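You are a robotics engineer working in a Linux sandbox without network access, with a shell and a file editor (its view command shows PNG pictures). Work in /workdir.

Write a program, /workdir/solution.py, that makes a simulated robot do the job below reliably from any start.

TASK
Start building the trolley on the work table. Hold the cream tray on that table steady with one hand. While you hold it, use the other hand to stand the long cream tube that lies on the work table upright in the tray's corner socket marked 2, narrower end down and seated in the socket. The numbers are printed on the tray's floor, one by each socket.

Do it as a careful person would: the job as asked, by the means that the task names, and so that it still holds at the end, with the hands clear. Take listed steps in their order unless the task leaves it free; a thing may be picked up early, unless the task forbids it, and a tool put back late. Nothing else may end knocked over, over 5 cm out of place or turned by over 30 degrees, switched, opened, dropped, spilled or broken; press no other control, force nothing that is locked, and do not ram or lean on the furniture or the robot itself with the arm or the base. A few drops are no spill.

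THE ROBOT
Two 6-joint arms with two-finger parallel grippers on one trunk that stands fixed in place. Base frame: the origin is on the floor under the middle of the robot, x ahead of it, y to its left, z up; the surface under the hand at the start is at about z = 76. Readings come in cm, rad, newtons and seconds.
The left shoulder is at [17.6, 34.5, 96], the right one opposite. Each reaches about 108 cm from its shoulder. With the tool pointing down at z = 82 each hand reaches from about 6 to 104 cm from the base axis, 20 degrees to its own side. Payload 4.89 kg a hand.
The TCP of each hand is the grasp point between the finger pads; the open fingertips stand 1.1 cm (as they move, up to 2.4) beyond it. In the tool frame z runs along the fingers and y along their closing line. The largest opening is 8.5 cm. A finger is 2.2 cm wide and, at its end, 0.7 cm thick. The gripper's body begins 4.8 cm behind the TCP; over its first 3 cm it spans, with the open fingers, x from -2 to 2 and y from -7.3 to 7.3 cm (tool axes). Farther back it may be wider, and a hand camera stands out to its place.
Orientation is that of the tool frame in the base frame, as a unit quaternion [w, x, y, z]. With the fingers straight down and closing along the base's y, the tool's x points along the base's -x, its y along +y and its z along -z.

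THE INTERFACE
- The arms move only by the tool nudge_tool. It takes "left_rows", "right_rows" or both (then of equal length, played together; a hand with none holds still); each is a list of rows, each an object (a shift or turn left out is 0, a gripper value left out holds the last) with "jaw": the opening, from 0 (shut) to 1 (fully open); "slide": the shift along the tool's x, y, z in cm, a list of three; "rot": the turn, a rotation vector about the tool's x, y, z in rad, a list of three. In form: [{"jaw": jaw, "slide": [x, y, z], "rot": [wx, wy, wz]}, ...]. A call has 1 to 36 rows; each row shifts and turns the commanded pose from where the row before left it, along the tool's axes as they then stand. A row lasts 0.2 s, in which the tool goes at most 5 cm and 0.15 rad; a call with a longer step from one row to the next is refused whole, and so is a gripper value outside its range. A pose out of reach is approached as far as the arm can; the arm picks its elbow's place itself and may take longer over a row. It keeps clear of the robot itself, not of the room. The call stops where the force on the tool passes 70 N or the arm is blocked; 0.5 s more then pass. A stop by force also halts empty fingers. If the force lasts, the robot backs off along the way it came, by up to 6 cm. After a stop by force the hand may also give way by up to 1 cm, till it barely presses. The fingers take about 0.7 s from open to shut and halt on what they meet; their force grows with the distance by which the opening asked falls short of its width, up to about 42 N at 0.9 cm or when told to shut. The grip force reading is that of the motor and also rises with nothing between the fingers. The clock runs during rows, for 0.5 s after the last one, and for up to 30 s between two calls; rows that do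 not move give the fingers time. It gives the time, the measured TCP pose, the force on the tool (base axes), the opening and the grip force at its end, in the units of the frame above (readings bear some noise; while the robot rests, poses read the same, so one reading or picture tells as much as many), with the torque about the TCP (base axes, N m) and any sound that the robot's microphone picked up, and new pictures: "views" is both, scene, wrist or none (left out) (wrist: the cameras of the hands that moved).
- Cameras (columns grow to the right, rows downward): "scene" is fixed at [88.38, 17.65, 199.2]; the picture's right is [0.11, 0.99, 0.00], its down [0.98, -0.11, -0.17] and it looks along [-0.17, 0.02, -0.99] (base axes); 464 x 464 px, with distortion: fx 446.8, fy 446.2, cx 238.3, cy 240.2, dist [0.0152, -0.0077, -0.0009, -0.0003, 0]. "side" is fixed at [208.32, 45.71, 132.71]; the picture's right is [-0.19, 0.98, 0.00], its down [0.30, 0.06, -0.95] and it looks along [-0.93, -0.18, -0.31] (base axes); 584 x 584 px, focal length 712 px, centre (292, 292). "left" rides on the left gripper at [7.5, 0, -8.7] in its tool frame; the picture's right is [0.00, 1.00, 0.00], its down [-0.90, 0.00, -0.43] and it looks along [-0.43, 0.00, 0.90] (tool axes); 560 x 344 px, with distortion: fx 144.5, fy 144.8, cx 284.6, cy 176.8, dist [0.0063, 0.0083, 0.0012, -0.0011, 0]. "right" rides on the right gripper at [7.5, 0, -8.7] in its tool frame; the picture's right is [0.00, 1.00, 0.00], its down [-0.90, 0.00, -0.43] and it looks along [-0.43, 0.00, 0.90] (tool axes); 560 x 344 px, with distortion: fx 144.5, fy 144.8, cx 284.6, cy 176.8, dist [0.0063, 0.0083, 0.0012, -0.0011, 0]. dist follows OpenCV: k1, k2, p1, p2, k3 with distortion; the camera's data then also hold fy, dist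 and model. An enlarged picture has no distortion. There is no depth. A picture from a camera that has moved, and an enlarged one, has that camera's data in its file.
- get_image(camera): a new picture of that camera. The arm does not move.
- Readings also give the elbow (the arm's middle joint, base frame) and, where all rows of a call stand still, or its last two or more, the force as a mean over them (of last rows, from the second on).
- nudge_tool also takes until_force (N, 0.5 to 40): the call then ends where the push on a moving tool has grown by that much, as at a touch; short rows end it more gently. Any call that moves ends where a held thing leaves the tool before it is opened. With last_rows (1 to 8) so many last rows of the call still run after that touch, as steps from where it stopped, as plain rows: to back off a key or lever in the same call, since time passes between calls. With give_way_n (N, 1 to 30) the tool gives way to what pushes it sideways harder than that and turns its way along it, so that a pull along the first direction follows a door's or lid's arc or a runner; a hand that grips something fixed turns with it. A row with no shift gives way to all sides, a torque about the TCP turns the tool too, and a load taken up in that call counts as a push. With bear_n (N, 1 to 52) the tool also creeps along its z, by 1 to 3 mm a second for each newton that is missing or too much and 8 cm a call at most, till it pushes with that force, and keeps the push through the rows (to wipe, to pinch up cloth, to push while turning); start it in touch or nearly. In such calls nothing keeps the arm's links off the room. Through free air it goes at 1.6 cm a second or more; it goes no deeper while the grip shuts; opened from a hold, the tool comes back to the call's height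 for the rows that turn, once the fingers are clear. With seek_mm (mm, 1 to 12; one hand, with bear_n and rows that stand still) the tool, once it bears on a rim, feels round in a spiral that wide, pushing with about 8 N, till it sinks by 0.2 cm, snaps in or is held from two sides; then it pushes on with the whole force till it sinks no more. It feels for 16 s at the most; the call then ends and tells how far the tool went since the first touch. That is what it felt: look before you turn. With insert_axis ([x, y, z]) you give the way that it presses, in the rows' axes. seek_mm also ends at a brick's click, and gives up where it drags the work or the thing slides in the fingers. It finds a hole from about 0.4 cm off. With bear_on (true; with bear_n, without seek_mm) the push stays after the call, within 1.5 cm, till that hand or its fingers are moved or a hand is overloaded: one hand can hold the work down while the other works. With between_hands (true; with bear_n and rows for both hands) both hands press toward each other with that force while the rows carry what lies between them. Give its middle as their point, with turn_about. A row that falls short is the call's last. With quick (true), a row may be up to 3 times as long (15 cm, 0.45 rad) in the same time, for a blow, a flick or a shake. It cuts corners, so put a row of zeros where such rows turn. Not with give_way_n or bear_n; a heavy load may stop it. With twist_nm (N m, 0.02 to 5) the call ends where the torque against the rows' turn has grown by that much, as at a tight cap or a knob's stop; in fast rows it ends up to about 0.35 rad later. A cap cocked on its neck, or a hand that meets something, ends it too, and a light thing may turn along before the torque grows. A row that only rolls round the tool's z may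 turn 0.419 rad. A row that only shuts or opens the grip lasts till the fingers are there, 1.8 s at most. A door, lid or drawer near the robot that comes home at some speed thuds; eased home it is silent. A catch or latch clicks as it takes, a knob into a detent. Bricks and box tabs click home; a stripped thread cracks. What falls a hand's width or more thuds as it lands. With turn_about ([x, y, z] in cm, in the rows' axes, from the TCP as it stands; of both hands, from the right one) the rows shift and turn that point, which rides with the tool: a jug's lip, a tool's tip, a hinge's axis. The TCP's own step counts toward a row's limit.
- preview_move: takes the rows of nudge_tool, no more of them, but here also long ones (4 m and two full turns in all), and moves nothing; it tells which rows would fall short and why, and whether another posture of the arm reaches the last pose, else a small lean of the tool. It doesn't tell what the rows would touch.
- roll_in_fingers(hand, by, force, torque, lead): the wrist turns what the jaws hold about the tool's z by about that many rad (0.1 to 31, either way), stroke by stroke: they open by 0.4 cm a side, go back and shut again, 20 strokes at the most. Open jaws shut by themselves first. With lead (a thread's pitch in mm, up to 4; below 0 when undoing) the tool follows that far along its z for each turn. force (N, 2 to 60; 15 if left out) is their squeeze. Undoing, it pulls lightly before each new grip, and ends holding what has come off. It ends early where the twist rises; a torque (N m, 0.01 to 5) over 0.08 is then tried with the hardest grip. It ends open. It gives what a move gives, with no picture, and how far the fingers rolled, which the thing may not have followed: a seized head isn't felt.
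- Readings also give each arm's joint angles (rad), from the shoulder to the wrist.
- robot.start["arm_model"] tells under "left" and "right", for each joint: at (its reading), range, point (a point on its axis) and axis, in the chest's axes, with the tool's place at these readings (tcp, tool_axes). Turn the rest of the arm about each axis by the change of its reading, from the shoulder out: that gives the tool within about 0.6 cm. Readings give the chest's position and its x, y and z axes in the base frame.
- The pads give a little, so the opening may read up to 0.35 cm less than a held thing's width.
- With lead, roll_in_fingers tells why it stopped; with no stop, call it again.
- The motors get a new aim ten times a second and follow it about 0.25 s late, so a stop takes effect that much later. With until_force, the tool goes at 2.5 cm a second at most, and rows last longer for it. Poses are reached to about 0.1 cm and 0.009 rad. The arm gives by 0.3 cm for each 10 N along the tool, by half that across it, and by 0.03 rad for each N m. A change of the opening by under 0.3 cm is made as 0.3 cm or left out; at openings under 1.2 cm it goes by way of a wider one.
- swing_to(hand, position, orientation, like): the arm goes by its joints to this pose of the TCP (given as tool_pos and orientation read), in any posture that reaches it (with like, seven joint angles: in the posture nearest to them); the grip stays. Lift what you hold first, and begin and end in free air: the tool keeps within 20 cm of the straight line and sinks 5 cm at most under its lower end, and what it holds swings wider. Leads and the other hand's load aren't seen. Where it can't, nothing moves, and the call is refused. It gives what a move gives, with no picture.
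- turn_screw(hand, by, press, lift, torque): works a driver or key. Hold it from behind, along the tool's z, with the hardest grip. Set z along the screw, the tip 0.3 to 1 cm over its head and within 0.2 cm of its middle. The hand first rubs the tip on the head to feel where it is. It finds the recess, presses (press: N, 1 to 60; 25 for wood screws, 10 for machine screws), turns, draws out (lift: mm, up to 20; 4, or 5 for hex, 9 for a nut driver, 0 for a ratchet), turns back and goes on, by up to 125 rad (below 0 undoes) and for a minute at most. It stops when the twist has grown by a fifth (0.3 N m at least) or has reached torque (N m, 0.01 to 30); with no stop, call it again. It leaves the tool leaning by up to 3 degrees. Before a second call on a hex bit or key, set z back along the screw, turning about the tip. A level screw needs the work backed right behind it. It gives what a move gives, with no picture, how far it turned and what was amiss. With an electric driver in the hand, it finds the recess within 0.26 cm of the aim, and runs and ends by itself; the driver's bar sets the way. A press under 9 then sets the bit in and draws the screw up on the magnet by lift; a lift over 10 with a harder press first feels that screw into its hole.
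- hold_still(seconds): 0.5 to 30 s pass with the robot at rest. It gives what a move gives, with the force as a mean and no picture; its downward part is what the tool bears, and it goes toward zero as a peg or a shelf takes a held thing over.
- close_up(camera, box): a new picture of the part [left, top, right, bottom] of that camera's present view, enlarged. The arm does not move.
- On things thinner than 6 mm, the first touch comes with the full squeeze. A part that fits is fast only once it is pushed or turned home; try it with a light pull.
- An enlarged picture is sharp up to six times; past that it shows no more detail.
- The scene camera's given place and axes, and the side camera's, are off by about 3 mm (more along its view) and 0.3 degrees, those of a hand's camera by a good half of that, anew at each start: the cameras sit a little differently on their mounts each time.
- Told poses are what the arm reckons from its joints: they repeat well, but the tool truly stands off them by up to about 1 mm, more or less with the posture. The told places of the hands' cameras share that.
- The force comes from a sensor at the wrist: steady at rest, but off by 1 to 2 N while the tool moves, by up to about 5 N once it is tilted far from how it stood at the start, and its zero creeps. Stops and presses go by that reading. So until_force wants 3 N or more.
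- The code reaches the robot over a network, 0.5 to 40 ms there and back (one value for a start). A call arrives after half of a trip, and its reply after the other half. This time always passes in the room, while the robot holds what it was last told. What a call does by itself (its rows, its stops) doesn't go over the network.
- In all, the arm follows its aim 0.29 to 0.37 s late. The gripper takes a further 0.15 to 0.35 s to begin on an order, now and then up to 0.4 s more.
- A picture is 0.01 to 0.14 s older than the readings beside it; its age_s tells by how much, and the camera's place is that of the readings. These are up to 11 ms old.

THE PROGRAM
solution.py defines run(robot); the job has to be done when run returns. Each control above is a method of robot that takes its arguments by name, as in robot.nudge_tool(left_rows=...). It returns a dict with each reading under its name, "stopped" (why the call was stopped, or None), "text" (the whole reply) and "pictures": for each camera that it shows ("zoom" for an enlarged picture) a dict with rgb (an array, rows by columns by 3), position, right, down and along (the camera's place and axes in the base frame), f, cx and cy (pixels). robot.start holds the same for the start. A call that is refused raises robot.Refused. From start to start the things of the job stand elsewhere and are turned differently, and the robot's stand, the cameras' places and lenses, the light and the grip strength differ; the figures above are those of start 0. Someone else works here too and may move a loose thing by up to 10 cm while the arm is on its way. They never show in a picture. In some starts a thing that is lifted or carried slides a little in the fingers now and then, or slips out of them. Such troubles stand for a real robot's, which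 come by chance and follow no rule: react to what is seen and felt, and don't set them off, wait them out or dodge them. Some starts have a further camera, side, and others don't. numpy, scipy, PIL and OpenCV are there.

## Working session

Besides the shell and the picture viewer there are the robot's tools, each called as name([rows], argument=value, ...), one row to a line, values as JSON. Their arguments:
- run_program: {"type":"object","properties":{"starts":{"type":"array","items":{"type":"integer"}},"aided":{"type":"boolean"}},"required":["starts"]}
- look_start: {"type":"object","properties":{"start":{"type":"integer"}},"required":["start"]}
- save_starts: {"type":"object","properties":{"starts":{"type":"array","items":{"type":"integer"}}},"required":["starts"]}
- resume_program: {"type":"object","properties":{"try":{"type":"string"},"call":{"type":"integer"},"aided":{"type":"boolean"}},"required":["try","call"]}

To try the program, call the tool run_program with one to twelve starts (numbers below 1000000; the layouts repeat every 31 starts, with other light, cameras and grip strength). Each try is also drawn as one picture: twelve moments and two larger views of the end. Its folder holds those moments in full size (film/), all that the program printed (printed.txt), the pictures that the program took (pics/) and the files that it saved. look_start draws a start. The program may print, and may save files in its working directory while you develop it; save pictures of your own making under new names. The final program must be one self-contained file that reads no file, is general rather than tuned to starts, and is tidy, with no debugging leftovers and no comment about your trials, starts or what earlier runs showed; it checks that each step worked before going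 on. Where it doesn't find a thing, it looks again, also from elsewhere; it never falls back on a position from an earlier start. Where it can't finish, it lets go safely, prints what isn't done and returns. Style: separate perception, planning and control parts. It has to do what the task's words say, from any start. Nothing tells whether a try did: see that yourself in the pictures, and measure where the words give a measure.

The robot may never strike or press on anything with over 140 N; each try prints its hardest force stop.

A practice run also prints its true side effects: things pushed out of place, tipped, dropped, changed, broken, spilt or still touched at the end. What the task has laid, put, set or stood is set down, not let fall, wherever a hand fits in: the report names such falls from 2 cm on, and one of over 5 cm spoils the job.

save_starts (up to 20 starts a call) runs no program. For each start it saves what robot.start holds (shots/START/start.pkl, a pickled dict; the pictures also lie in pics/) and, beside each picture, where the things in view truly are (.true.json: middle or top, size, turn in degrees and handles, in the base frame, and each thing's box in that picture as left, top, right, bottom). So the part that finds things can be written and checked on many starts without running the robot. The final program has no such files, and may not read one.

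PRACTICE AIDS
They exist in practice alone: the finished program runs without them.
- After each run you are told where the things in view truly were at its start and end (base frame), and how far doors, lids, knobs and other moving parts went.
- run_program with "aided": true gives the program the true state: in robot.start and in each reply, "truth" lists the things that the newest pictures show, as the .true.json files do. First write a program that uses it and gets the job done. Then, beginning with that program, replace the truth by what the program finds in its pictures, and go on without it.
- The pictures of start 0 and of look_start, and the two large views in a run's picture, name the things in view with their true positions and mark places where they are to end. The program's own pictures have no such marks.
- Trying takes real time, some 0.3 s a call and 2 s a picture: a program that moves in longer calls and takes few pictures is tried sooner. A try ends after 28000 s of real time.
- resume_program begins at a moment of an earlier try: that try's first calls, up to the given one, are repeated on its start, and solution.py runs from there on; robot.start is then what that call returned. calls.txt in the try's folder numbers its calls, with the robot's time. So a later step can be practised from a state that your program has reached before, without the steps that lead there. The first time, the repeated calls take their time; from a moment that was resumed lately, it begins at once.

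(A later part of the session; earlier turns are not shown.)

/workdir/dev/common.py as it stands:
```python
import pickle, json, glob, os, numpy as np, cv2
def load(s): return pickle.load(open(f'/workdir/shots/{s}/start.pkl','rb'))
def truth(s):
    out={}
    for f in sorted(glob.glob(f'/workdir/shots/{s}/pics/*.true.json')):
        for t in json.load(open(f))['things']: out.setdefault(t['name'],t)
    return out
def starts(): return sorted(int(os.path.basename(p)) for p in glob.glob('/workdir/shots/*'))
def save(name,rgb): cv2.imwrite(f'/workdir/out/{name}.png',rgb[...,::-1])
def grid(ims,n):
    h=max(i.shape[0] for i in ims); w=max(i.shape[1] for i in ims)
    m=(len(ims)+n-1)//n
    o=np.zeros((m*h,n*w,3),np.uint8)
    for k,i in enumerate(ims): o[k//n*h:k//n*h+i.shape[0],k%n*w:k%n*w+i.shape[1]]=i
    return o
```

```bash
cd /workdir/dev; sed -n 350,700p parts/20_perception.py
```

```text
        other = self.bare & (self.cream < 0.2)
        best = (-np.inf, None)
        for yaw in np.radians(np.arange(0, 180, 2.5)):
            whole = box_kernel(length, width, yaw)
            border = whole - box_kernel(length - 8, width - 8, yaw)
            around = box_kernel(length + 11, width + 11, yaw, reach=42) - box_kernel(
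                length + 3, width + 3, yaw, reach=42)
            score = mean_over(self.cream - other, border) - mean_over(self.cream, around)
            cell = np.unravel_index(score.argmax(), score.shape)
            if score[cell] > best[0]:
                best = (score[cell], Tray(np.r_[self.places[cell][:2], RIM_Z], yaw))
        return best[1], best[0]

    def rough_tubes(self, tray):
        """The likeliest places of a lying tube, one to a line; either end may be the tip."""
        outside = tray.distance_outside(on_sight_line(self.eye, self.places, RIM_Z))
        off_walls = abs(outside + WALL_OUTSIDE / 2) > 1.2
        weight = np.where(outside > 0, self.cream, 1) * off_walls
        # Against grey or a glare the tube stands out by its warmth, on cream by its shadows alone.
        tones = np.minimum(self.lightness, 0.9)[..., None] + self.warmth[..., None] * [1.5, 0]
        best, angles = np.full(weight.shape, -np.inf), np.zeros(weight.shape)
        for angle in np.radians(np.arange(0, 180, 3)):
            core = mean_over(tones, box_kernel(3, 2.0, angle, reach=4))
            flanks = [mean_over(tones, box_kernel(3, 0.8, angle, k, reach=4)) for k in (-2.5, 2.5)]
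            ridge = np.clip((core - np.maximum(*flanks)).max(-1) / 0.12, -0.3, 1) * weight
            score = (mean_over(ridge, box_kernel(TUBE_LENGTH, 1, angle, reach=22))
                     - 0.5 * mean_over(ridge, box_kernel(TUBE_LENGTH + 8, 1, angle, reach=22)))
            angles[score > best] = angle
            best = np.maximum(best, score)
        peaks = np.argwhere((best == ndimage.maximum_filter(best, 13)) & (best > 0.12))
        tubes = []
        for cell in sorted(map(tuple, peaks), key=lambda cell: -best[cell]):
            tube = lying_tube(self.places[cell], angles[cell])
            if not any(tube.is_in_line_with(better) for better in tubes):
                tubes.append(tube)
        return tubes[:5]

    def room(self, tube):
        """For each cell, how far the table around it is bare, the tube not counting."""
        places = self.places.reshape(-1, 3)
        near = segment_distances(places, places, tube.tip[None], tube.at(TUBE_LENGTH)[None])
        free = self.bare | (near.reshape(self.bare.shape) < TUBE_RADIUS + 2.0)
        blocked = ndimage.binary_opening(~free, np.ones((2, 2)))
        return Room(ndimage.distance_transform_edt(~blocked) * CHART_CELL)


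@dataclass(frozen=True, eq=False)
class Room:
    """How much bare table there is around each place."""
    distances: np.ndarray

    def around(self, points):
        cells = np.rint((points[..., :2] - (CHART_X[0], CHART_Y[0])) / CHART_CELL).astype(int)
        cells = np.clip(cells, 0, np.array(self.distances.shape) - 1)
        return self.distances[cells[..., 0], cells[..., 1]]


# ---- The numbers by the sockets -----------------------------------------------------------

DIGIT_INSET = 3.35      # from the socket, along both walls
DIGIT_SCALE = 16        # pixels per cm
DIGIT_STROKES = {
    1: [(-.55, .5), (0, .78), (0, -.75), (-.55, -.75), (.55, -.75)],
    2: [(-.42, .42), (-.3, .68), (0, .76), (.33, .66), (.43, .4), (.3, .1), (-.3, -.42),
        (-.48, -.73), (.55, -.73)],
    3: [(-.42, .45), (-.27, .7), (0, .76), (.33, .66), (.42, .4), (.27, .12), (-.1, .03),
        (.3, -.08), (.46, -.38), (.33, -.68), (0, -.76), (-.3, -.7), (-.46, -.42)],
    4: [(.3, -.8), (.3, .78), (.2, .78), (-.55, -.38), (.62, -.38)]}


def digit_template(digit):
    canvas = np.zeros((8 * 36, 8 * 28), np.uint8)
    line = np.array(DIGIT_STROKES[digit]) * [1, -1] * 8 * DIGIT_SCALE + [8 * 14, 8 * 18]
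    cv2.polylines(canvas, [line.astype(np.int32)], False, 255, round(0.3 * 8 * DIGIT_SCALE))
    small = cv2.resize(canvas, (28, 36), interpolation=cv2.INTER_AREA).astype(np.float32)
    return cv2.GaussianBlur(small, (0, 0), 1.0)


def digit_scores(view, tray, corner):
    """How well each digit, upright and upside down, matches the floor by one socket."""
    steps = np.arange(-1.8, 1.8, 1 / DIGIT_SCALE)
    x, y = np.meshgrid(steps, -steps)
    middle = Tray.CORNER_SIGNS[corner] * np.subtract(SOCKET_GRID, DIGIT_INSET)
    pixels, seen = view.lens.project(
        tray.outward(np.dstack([x + middle[0], y + middle[1], np.full_like(x, FLOOR_Z - RIM_Z)])))
    if seen.mean() < 0.9:
        return np.zeros((2, len(DIGIT_STROKES)))
    patch = np.log(view.sample(pixels)[..., 0])
    ink = cv2.morphologyEx(patch, cv2.MORPH_BLACKHAT, np.ones((13, 13), np.uint8))
    return np.array([[cv2.matchTemplate(turned, digit_template(digit), cv2.TM_CCOEFF_NORMED).max()
                      for digit in DIGIT_STROKES] for turned in (ink, ink[::-1, ::-1].copy())])


def wanted_corner(scores):
    """The corner whose number is the wanted one, from scores by corner, turn and digit; or None."""
    evidence = np.maximum(scores - 0.55, 0)
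    totals = np.zeros(4)
    for turn, digits in itertools.product((0, 1), itertools.permutations(DIGIT_STROKES)):
        corner = digits.index(WANTED_SOCKET)
        total = sum(evidence[k, turn, digit - 1] for k, digit in enumerate(digits))
        totals[corner] = max(totals[corner], total)
    second, first = np.sort(totals)[-2:]
    return int(totals.argmax()) if first - second > 0.15 else None


# ---- Finding and measuring the things -----------------------------------------------------

def shows_sides(fit):
    return fit.count("body") >= 12 and fit.share("body") > 0.7


def shows_tube(fit, ends=("tip", "butt", "spigot")):
    """Whether a fit has the tube's sides and at least one of these parts at its ends."""
    return shows_sides(fit) and any(
        fit.count(end) >= 5 and fit.share(end) > (0.8 if end == "spigot" else 0.5) for end in ends)


def resting_in_sight(tray, seen, eye):
    """The tube that looks like the seen one from this eye, and rests on what lies under it."""
    tube = seen
    for _ in range(3):
        resting = tray.resting(tube)
        tip, butt = (on_sight_line(eye, seen.at(end), resting.at(end)[2])
                     for end in (0, TUBE_LENGTH))
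        tube = Tube((tip + butt + TUBE_LENGTH * unit(tip - butt)) / 2, unit(tip - butt))
    return tray.resting(tube)


def is_right_way_round(view, tube):
    """Whether the ends' widths in the picture suit this tube clearly better than its reverse."""
    right, wrong = (refine(view, TubeOutline(guess, UP), 0, [1, 1, 1, 0.03, 0.005])
                    for guess in (tube, tube.flipped()))
    ends = "spigot", "collar"
    return wrong.error(*ends) > 1.5 * right.error(*ends) + 0.1 and right.share() > 0.83


def tube_near(view, guess, tray):
    """The lying tube near a guess, of which either end may be the tip; or None."""
    spreads = [1, 1, 0.3, 0.03, 0.01]
    sides = search(view, TubeOutline(guess, UP),
                   [(3, 0.3), (1.8, 0.15), FIXED, (0.08, 0.01), FIXED], spreads).thing
    tilts = [FIXED, (0.25, 0.025)] if tray.distance_outside(guess.points()).min() < 0 else [FIXED]
    fit = min((search(view, TubeOutline(tube, guess.middle - view.eye),
                      [(4.5, 0.15), (0.15, 0.15), FIXED, FIXED, tilt], spreads)
               for tube in (sides, sides.flipped()) for tilt in tilts), key=Fit.error)
    if shows_tube(fit) and is_right_way_round(view, fit.thing):
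        return resting_in_sight(tray, fit.thing, view.eye)
    return None


def tube_on_wall(view, tray):
    """The likeliest place of a tube that lies along a wall's top; either end may be the tip."""
    options = []
    for a, b in zip(tray.corners, np.roll(tray.corners, 1, axis=0)):
        heading, reach = unit(a - b), level_distance(a, b) / 2
        middle = (a + b) / 2 + WALL_MIDDLE * np.cross(heading, UP) + TUBE_RADIUS * UP
        outline = TubeOutline(Tube(middle + heading * TUBE_LENGTH / 2, heading), UP)
        candidates = grid_of((reach, 0.5), (0.9, 0.3), FIXED, (0.2, 0.025), FIXED)
        scores = scan(view, outline, candidates, 1.0)
        options.append((scores.max(), outline.thing(candidates[scores.argmax()])))
    return max(options, key=lambda option: option[0])[1]


def likely_tubes(view, chart, tray):
    """Rough places of the lying tube: clear of the tray's walls or across them, then along one."""
    yield from chart.rough_tubes(tray)
    yield tube_on_wall(view, tray)


def wall_shift(view, tray, place):
    """The shift that puts the wall nearest to a place where the cream colour ends; or None."""
    local = ((place - tray.middle) @ tray.axes)[:2]
    axis = np.argmax(abs(local) - SOCKET_GRID)
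    outward = np.sign(local[axis]) * tray.axes[:, axis]
    offsets = np.linspace(-3.0, 3.0, 121)
    across = tray.middle + (SOCKET_GRID[axis] + WALL_OUTSIDE + offsets[:, None]) * outward
    along = np.linspace(-0.8, 0.8, 60)[:, None] * SOCKET_GRID[1 - axis] * tray.axes[:, 1 - axis]
    pixels, seen = view.lens.project(across[:, None] + along)
    if seen.all(0).sum() < 8:
        return None
    brightness, warmth = np.moveaxis(view.sample(pixels[:, seen.all(0)]), -1, 0)
    profile = np.median(warmth / brightness, axis=1)
    edge = ndimage.gaussian_filter1d(profile, 2, order=1).argmin()
    is_clear = abs(offsets[edge]) < 2.3 and profile[edge - 8] - profile[edge + 8] > 0.13
    return offsets[edge] * outward if is_clear else None


def gap_darkness(view, mouth):
    """How dark the band between the tube's shoulder and the socket's rim is; faint once seated."""
    near = level(azimuth(view.eye - mouth))
    heights = np.arange(-1.5, 1.5, 0.025)[:, None]
    points = circle(mouth + heights * UP, TUBE_RADIUS, near, np.cross(UP, near),
                    np.linspace(-1.35, 1.35, 55))[0]
    unrolled = cv2.GaussianBlur(view.lightness_at(points), (0, 0), 1)
    dark = cv2.morphologyEx(unrolled, cv2.MORPH_BLACKHAT, np.ones((31, 1), np.uint8))
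    return float(np.percentile(dark[20:-20].max(0), 90))


def bore_darkness(view, top):
    """How much darker than its rim, all round, a standing tube's bore near this place is."""
    centres = top + grid_of((2.0, 0.05), (2.0, 0.05), FIXED)
    angles = np.linspace(0, 2 * np.pi, 24, endpoint=False)
    rim, bore = (view.lightness_at(circle(centres, radius, *np.eye(3)[:2], angles)[0])
                 for radius in (TUBE_RADIUS - 0.1, TUBE_RADIUS - 0.35))
    return float(np.percentile(rim - bore, 10, axis=1).max())


class Eyes:
    """Takes pictures, and finds and measures the things in them."""

    def __init__(self, robot, pose_of):
        self.robot, self.pose_of = robot, pose_of
        self.lenses = {camera: Lens.of(picture, camera)
                       for camera, picture in robot.start["pictures"].items()}
        self.mounts = {hand: pose_of(hand).inverse() @ self.lenses[hand].pose for hand in HANDS}

    def lens(self, camera):
        if camera in HANDS:
            return replace(self.lenses[camera], pose=self.pose_of(camera) @ self.mounts[camera])
        return self.lenses[camera]

    def look(self, camera):
        return View(self.robot.get_image(camera=camera)["pictures"][camera], camera)

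    def close_up(self, camera, points, margin):
        """An enlarged view of those points that the camera sees, or else its whole view."""
        box = self.lens(camera).box(points, margin)
        if box is None:
            return self.look(camera)
        return View(self.robot.close_up(camera=camera, box=box)["pictures"]["zoom"], camera)

    def find_tray(self, view, known):
        """The tray with its wanted corner, or None. An unmoved tray's numbers aren't read anew."""
        rough, agreement = Chart(view, RIM_Z - 1).rough_tray()
        if agreement < 0.35:
            return None
        camera = view.camera
        view = self.close_up(camera, np.vstack([rough.corners, rough.middle]), 4.0)
        fit = search(view, TrayOutline(rough), [(1.2, 0.2), (1.2, 0.2), (0.035, 0.007)],
                     [1, 1, 0.03])
        if fit.count("ring") < 20 or fit.share() < 0.45:
            return None
        tray = fit.thing
        for same in (tray, tray.moved((0, 0), np.pi)):
            if known and same.distance_to(known) < 3.0:
                return replace(same, wanted=known.wanted)
        scores = np.array([digit_scores(view, tray, corner) for corner in range(4)])
        for corner in range(4):
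            if wanted_corner(scores) is None:
                near = self.close_up(camera, tray.corners[corner, None], 8.0)
                scores[corner] = digit_scores(near, tray, corner)
        wanted = wanted_corner(scores)
        return None if wanted is None else replace(tray, wanted=wanted)

    def find_tube(self, view, tray):
        """The lying tube and the room on the table, or None."""
        chart = Chart(view, TABLE_Z + TUBE_RADIUS)
        for rough in likely_tubes(view, chart, tray):
            guess = resting_in_sight(tray, rough, view.eye)
            tube = tube_near(self.close_up(view.camera, guess.points(), 5.5), guess, tray)
            if tube:
                return tube, chart.room(tube)
        return None

    def tube_under(self, hand, guess, tray, with_ends):
        """The lying tube as the hand's camera sees it near a guess, or None.

        Unless an end is asked for, near, and well in view, only the sides are measured.
        """
        lens, beyond_ends = self.lens(hand), guess.at(np.array([[-3.0], [TUBE_LENGTH + 3.0]]))
        near = np.linalg.norm(beyond_ends - self.pose_of(hand).place, axis=1) < 23
        with_ends = with_ends and (lens.project(beyond_ends)[1] & near).any()
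        fit = search(self.close_up(hand, guess.points(), 4.0), TubeOutline(guess, UP),
                     [(2 * with_ends, 0.15), (1.8, 0.15), (1, 0.5), (0.03, 0.015), FIXED],
                     [1 if with_ends else 0.05, 1, 0.7, 0.03, 0.03])
        ends_agree = shows_tube(fit) and (fit.error("spigot", "collar") < 1.0)
        if not (ends_agree if with_ends else shows_sides(fit)):
            return None
        resting = tray.resting(fit.thing)
        return resting if resting.distance_to(fit.thing) < 1.2 else fit.thing

    def tube_in(self, hand, guess):
        """The held tube in the tool's frame, wherever it has slid from a guess; or None."""
        pose = self.pose_of(hand)

        def gripped(tube):
            return TubeOutline(tube, pose.axes[:, 2], (tube.tip - pose.place) @ tube.heading)

        before = guess.carried_by(pose)
        close = [(0.6, 0.1), (0.2, 0.1), (0.8, 0.2), FIXED, (0.08, 0.02)]
        far = [(7, 0.2), (0.2, 0.2), (1.6, 0.4), FIXED, (0.45, 0.045)]
        spreads = [2, 0.3, 1, 0.03, 0.2]
        view = self.close_up(hand, before.points(), 3.0)
        fit = search(view, gripped(before), close, spreads)
        if not shows_tube(fit) or fit.share() < 0.85:
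            rough = search(self.look(hand), gripped(before), far, spreads, 1.3).thing
            new_view = self.close_up(hand, rough.points(), 3.0)
            new_fit = search(new_view, gripped(rough), close, spreads)
            if not shows_tube(fit) or new_fit.error() < fit.error():
                view, fit = new_view, new_fit
        ends = ["tip", "spigot"] if fit.share("body") > 0.85 else ["tip"]
        if not (view.lens.project(fit.thing.tip)[1] and shows_tube(fit, ends)):
            return None
        if fit.error("body", "spigot") > CRISP:
            # The glossy sides mirror a bright background, so the tube looks too thin and too far.
            # Where a swing about the grip explains the tip's place, that is believed instead.
            swings = [FIXED, (0.2, 0.1), FIXED, FIXED, (0.4, 0.004)]
            swung = search(view, gripped(before), swings, [0.01, 0.3, 0.01, 0.03, 0.2])
            if swung.share("tip") > 0.7 and np.linalg.norm(swung.thing.tip - fit.thing.tip) < 1.4:
                fit = swung
        return fit.thing.seen_from(pose)

    def tray_under(self, hand, guess):
        """The tray, set right across the wall that the hand's camera sees under it; or None."""
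        shift = wall_shift(self.look(hand), guess, self.pose_of(hand).place)
        return None if shift is None else guess.moved(shift)

    def mouth_and_tip(self, hand, socket, held):
        """The socket's mouth (or None), and whether the held tube's tip is where it should be."""
        tube = held.carried_by(self.pose_of(hand))
        view = self.close_up(hand, np.array([socket, tube.tip]), 3.0)

        def behind_tube(points, eye):
            sight = np.broadcast_to(eye, points.shape)
            ends = tube.at(TUBE_RADIUS - 0.2)[None], tube.at(TUBE_LENGTH)[None]
            return segment_distances(sight, points, *ends)[:, 0] < TUBE_RADIUS + 0.5

        mouth = search(view, MouthOutline(socket, view.eye), [(2.2, 0.05), (2.2, 0.05), (0.6, 0.3)],
                       [1, 1, 0.5], 1.5, behind_tube)
        tip = refine(view, TubeOutline(tube, tube.tip - view.eye, 0.0), 0,
                     [0.03, 0.03, 0.003, 0.001, 0.001], 3.0)
        is_mouth = mouth.count("ring") >= 20 and mouth.share() > 0.6
        return mouth.thing if is_mouth else None, tip.share("tip") > 0.6

    def is_seated(self, hand, mouth):
        """Whether the hand's camera sees no gap between the tube's shoulder and the rim."""
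        return gap_darkness(self.close_up(hand, mouth[None], 3.0), mouth) < OPEN_GAP

    def is_standing(self, tube):
        """Whether the fixed camera sees this upright tube, by its open end or by its sides."""
        view = self.close_up("scene", tube.points(), 4.0)
        if bore_darkness(view, tube.at(TUBE_LENGTH)) > OPEN_BORE:
            return True
        fit = search(view, TubeOutline(tube, level(azimuth(tube.tip - view.eye))),
                     [FIXED, (1.6, 0.1), (1.6, 0.1), FIXED, FIXED], [0.1, 1, 1, 0.01, 0.01])
        return fit.count("body") >= 20 and fit.share("body", "collar", "butt") > 0.7
```

```bash
cd /workdir/dev; grep -n -m3 -B30 'tube is no longer' /workdir/runs/058_start433/log.txt | cut -c1-190 | head -110; cat mkresume.py; cat ed.py; cat viz.py | head -60
```

```text
256-    | t=227.4 left n=13 [45.96, -6.7, 86.5] F=[-0.2, 0.7, 0.0] w=3.43 g=38.4 
257-    | t=230.1 left n=12 [64.89, 12.38, 86.54] F=[-1.3, 0.5, 0.9] w=0.0 g=2.0 stopped in row 12 (left hand): the held 
258-Trouble: the left hand didn't arrive: stopped in row 12 (left hand): the held thing left the tool; the commanded pose is now the measured one.
259-withdraw 
260-  | t=231.3 left n=3 [64.9, 12.37, 86.55] F=[-0.8, 0.7, 2.3] w=0.0 g=31.0 
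261-  | t=233.1 left n=3 [64.9, 12.38, 86.55] F=[-0.7, 0.3, 1.0] w=5.04 g=0.0 
262-  | t=233.9 left n=1 [64.88, 12.4, 87.53] F=[-0.6, 0.8, 0.2] w=5.04 g=0.1 
263-  | t=238.2 left n=18 [41.39, 62.06, 107.69] F=[-0.5, 0.7, -0.6] w=5.04 g=0.1 
264-survey 
265-  # pic 44 scene f=373
266-    # pic 45 scene f=776
267-    refine -> Fit(Tray([84.6  26.59],135.5,s=[90.36 55.98]) ring=71/80:0.63 wall=98/128:0.61)
268-  find_tray -> Tray([84.6  26.59],135.5,s=[90.36 55.98])
269-    # pic 46 scene f=1492
270-    refine -> Fit(Tube([76.35 20.94 85.79],[0.712 0.67  0.21 ]) body=86/88:0.25 spigot=5/12:1.45 collar=12/12:0.58 tip=5/11:1.18 butt=8/11:0.83)
271-    refine -> Fit(Tube([76.75 21.32 85.92],[0.711 0.677 0.192]) body=86/88:0.24 spigot=6/12:1.30 collar=12/12:0.43 tip=10/11:0.52 butt=5/11:1.21)
272-    refine -> Fit(Tube([75.64 21.79 82.11],[0.684 0.729 0.005]) body=85/88:0.18 spigot=0/12:1.89 collar=0/12:2.00 tip=11/11:0.12 butt=10/11:0.41)
273-    refine -> Fit(Tube([50.42 -3.5  78.29],[-0.712 -0.671 -0.206]) body=87/88:0.24 spigot=12/12:0.62 collar=10/12:0.62 tip=11/11:0.44 butt=0/11:2.00)
274-    refine -> Fit(Tube([52.38 -3.07 82.07],[-0.684 -0.73  -0.001]) body=86/88:0.17 spigot=12/12:0.04 collar=12/12:0.41 tip=11/11:0.08 butt=11/11:0.20)
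275-    refine -> Fit(Tube([52.37 -3.07 82.06],[-0.684 -0.73  -0.001]) body=86/88:0.16 spigot=12/12:0.04 collar=12/12:0.41 tip=11/11:0.08 butt=11/11:0.20)
276-    refine -> Fit(Tube([75.59 21.8  81.94],[0.684 0.73  0.002]) body=85/88:0.18 spigot=0/12:1.91 collar=0/12:2.00 tip=11/11:0.12 butt=10/11:0.42)
277-  find_tube -> (Tube([51.4  -2.45 77.94],[-0.71  -0.666 -0.229]), Room)
278-  withdraw 
279-stand Roles(left,9,0.54) Grip(12.0,30,1,8.5)
280-  take left Grip(12.0,30,1,8.5)
281-    | t=244.1 left n=3 [41.42, 62.03, 107.7] F=[-0.7, 0.1, -0.7] w=8.53 g=0.1 
282-    | t=248.5 left n=19 [59.91, 5.47, 90.6] F=[0.0, 1.1, 0.3] w=8.53 g=0.1 
283-      # pic 47 left f=369
284-      refine -> Fit(Tube([52.22 -2.25 80.42],[-0.685 -0.7   -0.199]) body=18/26:0.71 spigot=6/12:1.03 collar=0/0:2.00 tip=9/11:0.84 butt=0/0:2.00)
285-    tube_under -> None
286:Trouble: the tube is no longer where it was seen.
287-withdraw 
288-  | t=253.5 left n=19 [41.4, 62.09, 107.56] F=[-0.7, -0.3, -0.5] w=8.53 g=0.0 
289-survey 
290-  # pic 48 scene f=373
291-    # pic 49 scene f=776
292-    refine -> Fit(Tray([84.6  26.59],135.5,s=[90.36 55.98]) ring=70/80:0.63 wall=98/128:0.61)
293-  find_tray -> Tray([84.6  26.59],135.5,s=[90.36 55.98])
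294-    # pic 50 scene f=1492
295-    refine -> Fit(Tube([76.35 20.94 85.77],[0.713 0.669 0.211]) body=88/88:0.23 spigot=4/12:1.55 collar=12/12:0.57 tip=5/11:1.17 butt=7/11:0.97)
296-    refine -> Fit(Tube([76.36 20.94 85.79],[0.713 0.67  0.209]) body=88/88:0.22 spigot=4/12:1.55 collar=12/12:0.56 tip=5/11:1.16 butt=7/11:0.96)
297-    refine -> Fit(Tube([75.51 21.34 82.81],[0.693 0.719 0.052]) body=88/88:0.07 spigot=0/12:1.75 collar=0/12:2.00 tip=7/11:1.04 butt=11/11:0.26)
298-    refine -> Fit(Tube([50.42 -3.5  78.29],[-0.712 -0.672 -0.205]) body=88/88:0.23 spigot=12/12:0.67 collar=12/12:0.31 tip=11/11:0.44 butt=1/11:1.87)
299-    refine -> Fit(Tube([52.38 -3.07 82.06],[-0.683 -0.73  -0.001]) body=87/88:0.14 spigot=12/12:0.06 collar=12/12:0.43 tip=11/11:0.08 butt=11/11:0.19)
300-    refine -> Fit(Tube([52.37 -3.07 82.06],[-0.684 -0.73  -0.001]) body=88/88:0.13 spigot=12/12:0.06 collar=12/12:0.44 tip=11/11:0.09 butt=11/11:0.19)
301-    refine -> Fit(Tube([75.58 21.8  81.94],[0.683 0.73  0.002]) body=87/88:0.13 spigot=1/12:1.74 collar=0/12:2.00 tip=11/11:0.12 butt=11/11:0.41)
302-  find_tube -> (Tube([51.4  -2.45 77.94],[-0.709 -0.667 -0.229]), Room)
303-  withdraw 
304-stand Roles(left,9,0.54) Grip(12.0,30,1,5.0)
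305-  take left Grip(12.0,30,1,5.0)
306-    | t=259.4 left n=3 [41.44, 62.08, 107.55] F=[-0.3, -0.1, -0.5] w=5.04 g=0.1 
307-    | t=263.9 left n=19 [59.53, 5.29, 90.78] F=[-0.5, 0.5, 0.5] w=5.04 g=0.1 
308-      # pic 51 left f=419
309-      refine -> Fit(Tube([52.22 -2.29 80.4 ],[-0.684 -0.701 -0.202]) body=18/25:0.70 spigot=6/12:1.03 collar=0/0:2.00 tip=8/11:0.89 butt=0/0:2.00)
310-    tube_under -> None
311:Trouble: the tube is no longer where it was seen.
312-withdraw 
313-  | t=268.9 left n=19 [41.33, 61.95, 107.91] F=[-0.1, -0.3, -0.4] w=5.04 g=0.1 
314-survey 
315-  # pic 52 scene f=373
316-    # pic 53 scene f=776
317-    refine -> Fit(Tray([84.6  26.59],135.5,s=[90.36 55.98]) ring=70/80:0.63 wall=97/128:0.61)
318-  find_tray -> Tray([84.6  26.59],135.5,s=[90.36 55.98])
319-    # pic 54 scene f=1492
320-    refine -> Fit(Tube([76.74 21.31 85.9 ],[0.712 0.669 0.211]) body=83/88:0.31 spigot=6/12:1.32 collar=12/12:0.56 tip=10/11:0.58 butt=0/11:2.00)
321-    refine -> Fit(Tube([76.75 21.31 85.93],[0.712 0.673 0.201]) body=84/88:0.29 spigot=6/12:1.32 collar=12/12:0.50 tip=9/11:0.56 butt=0/11:2.00)
322-    refine -> Fit(Tube([75.51 21.34 82.83],[0.693 0.719 0.052]) body=85/88:0.13 spigot=0/12:1.72 collar=0/12:2.00 tip=7/11:1.04 butt=11/11:0.29)
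323-    refine -> Fit(Tube([50.4  -3.51 78.24],[-0.712 -0.671 -0.207]) body=87/88:0.25 spigot=12/12:0.67 collar=7/12:0.99 tip=11/11:0.43 butt=0/11:2.00)
324-    refine -> Fit(Tube([51.95 -3.17 81.28],[-0.69  -0.723 -0.031]) body=84/88:0.17 spigot=12/12:0.16 collar=12/12:0.44 tip=11/11:0.09 butt=4/11:1.28)
325-    refine -> Fit(Tube([51.83 -3.21 81.06],[-0.69  -0.723 -0.032]) body=84/88:0.19 spigot=12/12:0.21 collar=12/12:0.41 tip=11/11:0.05 butt=7/11:1.12)
326-    refine -> Fit(Tube([75.25 21.43 81.96],[0.69  0.723 0.033]) body=87/88:0.18 spigot=1/12:1.80 collar=0/12:2.00 tip=7/11:1.01 butt=11/11:0.33)
327-  find_tube -> (Tube([51.22 -2.6  77.91],[-0.71  -0.668 -0.224]), Room)
328-  withdraw 
329-take left Grip(17.0,30,1,8.5)
330-  | t=276.0 left n=3 [41.36, 61.96, 107.88] F=[-0.3, 0.0, -0.7] w=8.53 g=0.1 
331-  | t=280.5 left n=19 [63.19, 8.57, 91.63] F=[-0.5, 1.0, 0.1] w=8.53 g=0.0 
332-    # pic 55 left f=315
333-    refine -> Fit(Tube([51.26 -2.99 78.99],[-0.684 -0.694 -0.223]) body=28/44:0.82 spigot=6/12:1.01 collar=0/0:2.00 tip=7/11:0.81 butt=0/0:2.00)
334-  tube_under -> None
335:Trouble: the tube is no longer where it was seen.
import sys,numpy as np
from common import load
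d=load(int(sys.argv[1]))
def plain(x):
    if isinstance(x,dict): return {k:(list(v.shape) if k=='rgb' else plain(v)) for k,v in x.items() if k!='text'}
    if isinstance(x,np.ndarray): return x.tolist()
    if isinstance(x,(list,tuple)): return [plain(v) for v in x]
    if isinstance(x,np.generic): return x.item()
    return x
open('exp_resume.py','w').write(f'''_START={plain(d)!r}
for _p in _START['pictures'].values(): _p['rgb']=np.zeros(_p['rgb'],np.uint8)
class _R:
    def __init__(s,r): s._r=r; s.start=_START
    def __getattr__(s,n): return getattr(s._r,n)
def run(robot):
    job=Job(_R(robot)); job.driver.rest()
    print(job.run() or 'The tube stands seated')
''')
def sub(f,a,b):
    s=open(f).read(); assert s.count(a)==1,(f,a,s.count(a)); open(f,'w').write(s.replace(a,b))
def between(f,a,b,new):
    s=open(f).read(); i=s.index(a); j=s.index(b,i) if b else len(s); open(f,'w').write(s[:i]+new+s[j:])
H,G,P,L,C,J=('/workdir/dev/parts/'+n+'.py' for n in '00_head 10_geometry 20_perception 30_planning 40_control 50_job'.split())
from t_plan import *
def draw(rgb,view,outline,fit=None,k=2,values=None):
    im=cv2.resize(rgb,None,fx=k,fy=k,interpolation=cv2.INTER_CUBIC)
    n={TubeOutline:5}.get(type(outline),3)
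    px,nr,seen=edges_in(view,outline,np.zeros(n) if values is None else values)
    for i,p in enumerate(px):
        if not seen[i]: continue
        c=(255,255,0) if fit is None else (0,255,0) if fit.misses[i]<1.2 else (255,0,0) if fit.seen[i] else (0,0,255)
        cv2.circle(im,tuple(np.rint(((p+.5)*k-.5)*16).astype(int)),20,c,-1,cv2.LINE_AA,4)
    return im
def tool(r,h):
    w,x,y,z=r[h+'_orientation']; return Pose(np.array(r[h+'_tool_pos']),Rotation.from_quat([x,y,z,w]).as_matrix())

def pic(path):
    d=json.load(open(path+'.json')); d={k:np.array(v) if isinstance(v,list) else v for k,v in d.items()}; d['rgb']=cv2.imread(path+'.png')[...,::-1].copy(); return d
def pics(run): return [f[:-4] for f in sorted(glob.glob(f'/workdir/runs/{run}/pics/*.png'))]
def fs(x): return ' '.join(f'{p}={x.count(p)}/{(x.seen&(x.parts==p)).sum()}:{x.error(p):.2f}' for p in dict.fromkeys(x.parts))
```

```bash
cd /workdir/dev; grep -v 'refine' /workdir/runs/058_start500/log.txt | cut -c1-190 | sed -n 55,215p
```

```text
      # pic 13 left f=319
    tube_in -> Tube([10.    0.15  6.78],[0.871 0.003 0.491])
  carry Pose([86.2  37.48 88.57],z=[-0.33  0.01 -0.94])
    | t=77.7 left n=19 [65.65, -1.87, 86.44] F=[0.1, 1.1, 0.3] w=1.15 g=1.4 stopped in row 16 (left hand): the held 
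Trouble: the left hand didn't arrive: stopped in row 16 (left hand): the held thing left the tool; the commanded pose is now the measured one.
withdraw 
  | t=78.9 left n=3 [65.65, -1.87, 86.44] F=[0.2, 1.2, 0.4] w=0.0 g=17.5 
  | t=81.0 left n=3 [65.65, -1.87, 86.44] F=[0.1, 0.9, 0.4] w=5.05 g=0.1 
  | t=81.9 left n=1 [65.63, -1.89, 87.45] F=[0.6, 0.9, 0.3] w=5.05 g=0.1 
  | t=87.0 left n=22 [41.43, 61.99, 108.08] F=[0.6, -0.4, 0.0] w=5.05 g=0.1 
survey 
  # pic 14 scene f=425
    # pic 15 scene f=799
  find_tray -> Tray([80.52 40.84],49.8,s=[110.27  37.33])
    # pic 16 scene f=1341
  find_tube -> (Tube([ 57.36 -12.81  77.76],[-0.921 -0.389  0.   ]), Room)
  withdraw 
stand Roles(left,-3,3.97) Grip(12.0,30,1,8.5)
  take left Grip(12.0,30,1,8.5)
    | t=93.4 left n=3 [41.46, 61.98, 108.08] F=[0.8, -0.4, -0.1] w=8.53 g=0.1 
    | t=99.1 left n=25 [68.45, -8.05, 87.71] F=[0.8, 0.9, 0.3] w=8.53 g=0.1 
      # pic 17 left f=412
    tube_under -> Tube([ 56.33 -11.45  77.76],[-0.921 -0.39   0.   ])
    | t=102.8 left n=12 [67.46, -6.8, 82.31] F=[0.5, 0.5, 0.9] w=8.53 g=0.0 
      # pic 18 left f=312
    tube_under -> Tube([ 56.35 -11.44  77.76],[-0.921 -0.39   0.   ])
    | t=105.7 left n=8 [67.42, -6.75, 78.72] F=[0.6, 1.0, 0.8] w=8.53 g=0.2 
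      # pic 19 left f=280
    tube_under -> Tube([ 56.36 -11.42  77.76],[-0.921 -0.389  0.   ])
    | t=107.8 left n=3 [67.42, -6.75, 78.73] F=[0.6, 1.2, 0.5] w=3.44 g=21.9 
    | t=109.9 left n=7 [67.35, -6.76, 87.74] F=[0.2, 1.2, -0.4] w=3.44 g=21.5 
  measure_held 
      # pic 20 left f=319
    tube_in -> Tube([9.87 0.23 6.8 ],[0.867 0.004 0.498])
  carry Pose([86.11 37.41 88.54],z=[-0.34  0.01 -0.94])
    | t=112.7 left n=7 [66.22, -2.72, 86.24] F=[0.5, 0.7, 0.4] w=3.44 g=22.0 
    | t=115.8 left n=12 [84.11, 18.68, 86.23] F=[0.2, 0.5, 0.2] w=3.44 g=22.2 
    | t=118.9 left n=12 [86.22, 37.4, 88.65] F=[0.2, 0.5, -0.5] w=3.44 g=22.0 
  | t=123.0 left n=17 [79.46, 37.7, 95.34] F=[1.4, -0.9, -2.2] w=3.44 g=21.7 
  | t=125.5 left n=9 [100.33, 38.15, 95.86] F=[1.2, -1.3, -2.8] w=3.44 g=21.6 
  measure_held 
      # pic 21 left f=317
    tube_in -> Tube([10.7   0.14  5.05],[ 0.936 -0.     0.352])
  hold_tray Roles(left,-3,3.97)
    | t=127.5 right n=3 [41.45, -61.87, 107.98] F=[0.2, -0.1, 0.4] w=4.99 g=0.1 
    | t=134.6 right n=32 [93.56, 16.2, 88.95] F=[0.3, -1.7, -0.9] w=4.99 g=0.1 
      # pic 22 right f=144
    tray_under -> Tray([79.76 41.49],49.8,s=[109.51  37.97])
    | t=137.7 right n=12 [92.58, 16.88, 83.33] F=[0.2, -1.3, -0.6] w=4.99 g=0.1 
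    | t=140.0 right n=8 [92.58, 16.94, 79.79] F=[0.3, -1.3, -0.7] w=4.99 g=0.1 
    | t=141.9 right n=3 [92.57, 16.96, 79.8] F=[-0.3, 0.2, 0.5] w=1.83 g=21.3 
  hold_tray -> Tray([79.76 41.49],49.8,s=[109.51  37.97])
  enter [109.51  37.97  80.5 ] Roles(left,-3,3.97)
    is_caught -0.49
    is_caught -> False
    | t=144.4 left n=9 [108.49, 37.85, 95.49] F=[-0.9, -1.5, -1.5] w=3.44 g=22.1 
      # pic 23 left f=511
    mouth_and_tip -> (None, False)
    is_caught 1.20
      | t=146.8 left n=5 [108.57, 37.87, 96.72] F=[1.1, -1.1, -2.6] w=0.0 g=16.5 stopped in row 5 (left hand): the held t
    is_caught -> True
  enter -> [109.51  37.97  80.5 ]
  press_home [109.51  37.97  80.5 ]
    | t=152.5 left n=25 [108.48, 37.87, 94.38] F=[1.2, -1.4, -2.1] w=0.0 g=16.8 
Trouble: the left jaws read 0.0 cm, not the tube's width.
withdraw 
  | t=153.7 left n=3 [108.48, 37.87, 94.4] F=[1.2, -1.3, -2.0] w=0.0 g=16.9 
  | t=155.8 left n=3 [108.48, 37.87, 94.39] F=[1.1, -1.3, -2.0] w=4.96 g=0.1 
  | t=161.3 left n=24 [41.38, 61.83, 107.92] F=[0.6, 0.1, -0.3] w=4.96 g=0.2 
  | t=163.2 right n=3 [92.58, 16.95, 79.82] F=[0.0, -1.4, -0.6] w=4.96 g=0.1 
  | t=165.1 right n=6 [92.52, 16.95, 87.47] F=[0.3, -1.4, -1.3] w=4.96 g=0.0 
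  | t=172.3 right n=32 [41.53, -62.28, 107.43] F=[0.1, 0.4, -0.3] w=4.96 g=0.1 
survey 
  # pic 24 scene f=425
    # pic 25 scene f=799
  find_tray -> Tray([80.64 40.69],50.0,s=[110.4   37.28])
    # pic 26 scene f=1204
    # pic 27 scene f=1217
    # pic 28 scene f=1350
  find_tube -> None
  # pic 29 scene f=425
    # pic 30 scene f=1204
    # pic 31 scene f=1233
    # pic 32 scene f=1350
  find_tube -> None
  | t=191.8 left n=13 [57.43, 27.91, 117.96] F=[0.3, 0.0, -0.7] w=4.96 g=0.0 
  # pic 33 left f=144
    # pic 34 left f=810
    # pic 35 left f=474
    # pic 36 left f=471
    # pic 37 left f=409
  find_tube -> None
  | t=201.5 left n=13 [41.32, 62.07, 107.93] F=[0.6, -0.5, -0.2] w=4.96 g=0.0 
  | t=206.9 right n=24 [59.0, 11.08, 117.9] F=[-0.1, -0.3, -0.1] w=4.96 g=0.0 
  # pic 38 right f=144
    # pic 39 right f=462
  find_tube -> (Tube([ 98.24 -29.97  77.76],[-0.998 -0.059  0.   ]), Room)
  withdraw 
    | t=215.3 right n=24 [41.9, -62.02, 107.71] F=[-0.2, -0.2, -0.1] w=4.96 g=0.1 
take right Grip(11.0,42,-1,8.5)
  | t=217.6 right n=3 [41.94, -62.03, 107.61] F=[0.1, -0.1, -0.2] w=8.53 g=0.1 
  | t=223.4 right n=25 [109.23, -29.44, 87.86] F=[0.1, -1.1, -1.1] w=8.53 g=0.1 
    # pic 40 right f=356
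  tube_under -> Tube([ 98.25 -29.94  77.76],[-0.998 -0.056  0.   ])
  | t=226.6 right n=12 [109.26, -29.36, 82.23] F=[0.2, -1.1, -0.9] w=8.53 g=0.2 
    # pic 41 right f=288
  tube_under -> Tube([ 98.26 -29.91  77.76],[-0.998 -0.056  0.   ])
  | t=228.7 right n=7 [109.28, -29.36, 79.98] F=[-1.3, 0.4, 0.9] w=8.56 g=0.3 stopped in row 7 (right hand): the force
Trouble: the right hand was stopped: stopped in row 7 (right hand): the force on the tool changed by as much as was asked; the commanded pose now lies on the row's line, as far along as the 
withdraw 
  | t=230.6 right n=6 [109.25, -29.32, 87.45] F=[-0.4, -1.1, -1.2] w=8.53 g=0.1 
  | t=236.5 right n=25 [41.39, -62.11, 107.75] F=[-0.2, -0.5, -0.1] w=8.53 g=0.1 
survey 
  # pic 42 scene f=425
    # pic 43 scene f=799
  find_tray -> Tray([80.64 40.69],50.0,s=[110.4   37.28])
    # pic 44 scene f=1204
    # pic 45 scene f=1217
    # pic 46 scene f=1350
  find_tube -> None
  # pic 47 scene f=425
    # pic 48 scene f=1204
    # pic 49 scene f=1217
    # pic 50 scene f=1350
  find_tube -> None
  | t=254.4 left n=13 [57.29, 27.87, 118.01] F=[0.6, -0.3, -0.3] w=4.96 g=0.0 
  # pic 51 left f=144
    # pic 52 left f=802
    # pic 53 left f=478
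    # pic 54 left f=439
    # pic 55 left f=144
    # pic 56 left f=409
  find_tube -> None
  | t=264.8 left n=13 [41.35, 61.94, 107.9] F=[0.7, -0.5, 0.1] w=4.96 g=0.1 
  | t=270.3 right n=24 [58.96, 11.1, 118.19] F=[0.1, -0.8, 0.2] w=8.53 g=0.1 
  # pic 57 right f=144
    # pic 58 right f=460
  find_tube -> (Tube([ 98.28 -29.99  77.76],[-0.998 -0.059  0.   ]), Room)
  withdraw 
    | t=278.7 right n=24 [41.22, -61.89, 107.81] F=[0.3, -0.2, 0.4] w=8.53 g=0.1 
take right Grip(8.0,42,-1,8.5)
  | t=280.6 right n=3 [41.23, -61.87, 107.81] F=[0.6, 0.0, 0.6] w=8.53 g=0.1 
  | t=286.2 right n=24 [106.37, -29.57, 87.93] F=[-0.5, -1.0, -0.9] w=8.53 g=0.0 
    # pic 59 right f=347
  tube_under -> Tube([ 98.29 -29.93  77.76],[-0.998 -0.056  0.   ])
  | t=289.4 right n=12 [106.35, -29.54, 82.28] F=[-0.3, -0.8, -0.8] w=8.53 g=0.0 
    # pic 60 right f=257
  tube_under -> Tube([ 98.29 -29.91  77.76],[-0.998 -0.056  0.   ])
  | t=291.6 right n=8 [106.24, -29.44, 80.16] F=[-0.5, 0.0, 0.5] w=8.53 g=0.0 stopped in row 8 (right hand): the force
Trouble: the right hand was stopped: stopped in row 8 (right hand): the force on the tool changed by as much as was asked; the commanded pose now lies on the row's line, as far along as the 
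withdraw 
  | t=293.3 right n=5 [106.25, -29.49, 87.41] F=[-0.7, -0.9, -1.2] w=8.53 g=0.0 
  | t=298.8 right n=24 [41.39, -61.87, 108.1] F=[0.2, -0.1, 0.0] w=8.53 g=0.1 
survey 
  # pic 61 scene f=425
    # pic 62 scene f=799
  find_tray -> Tray([80.64 40.69],50.0,s=[110.4   37.28])
    # pic 63 scene f=1204
    # pic 64 scene f=1217
    # pic 65 scene f=1350
  find_tube -> None
```

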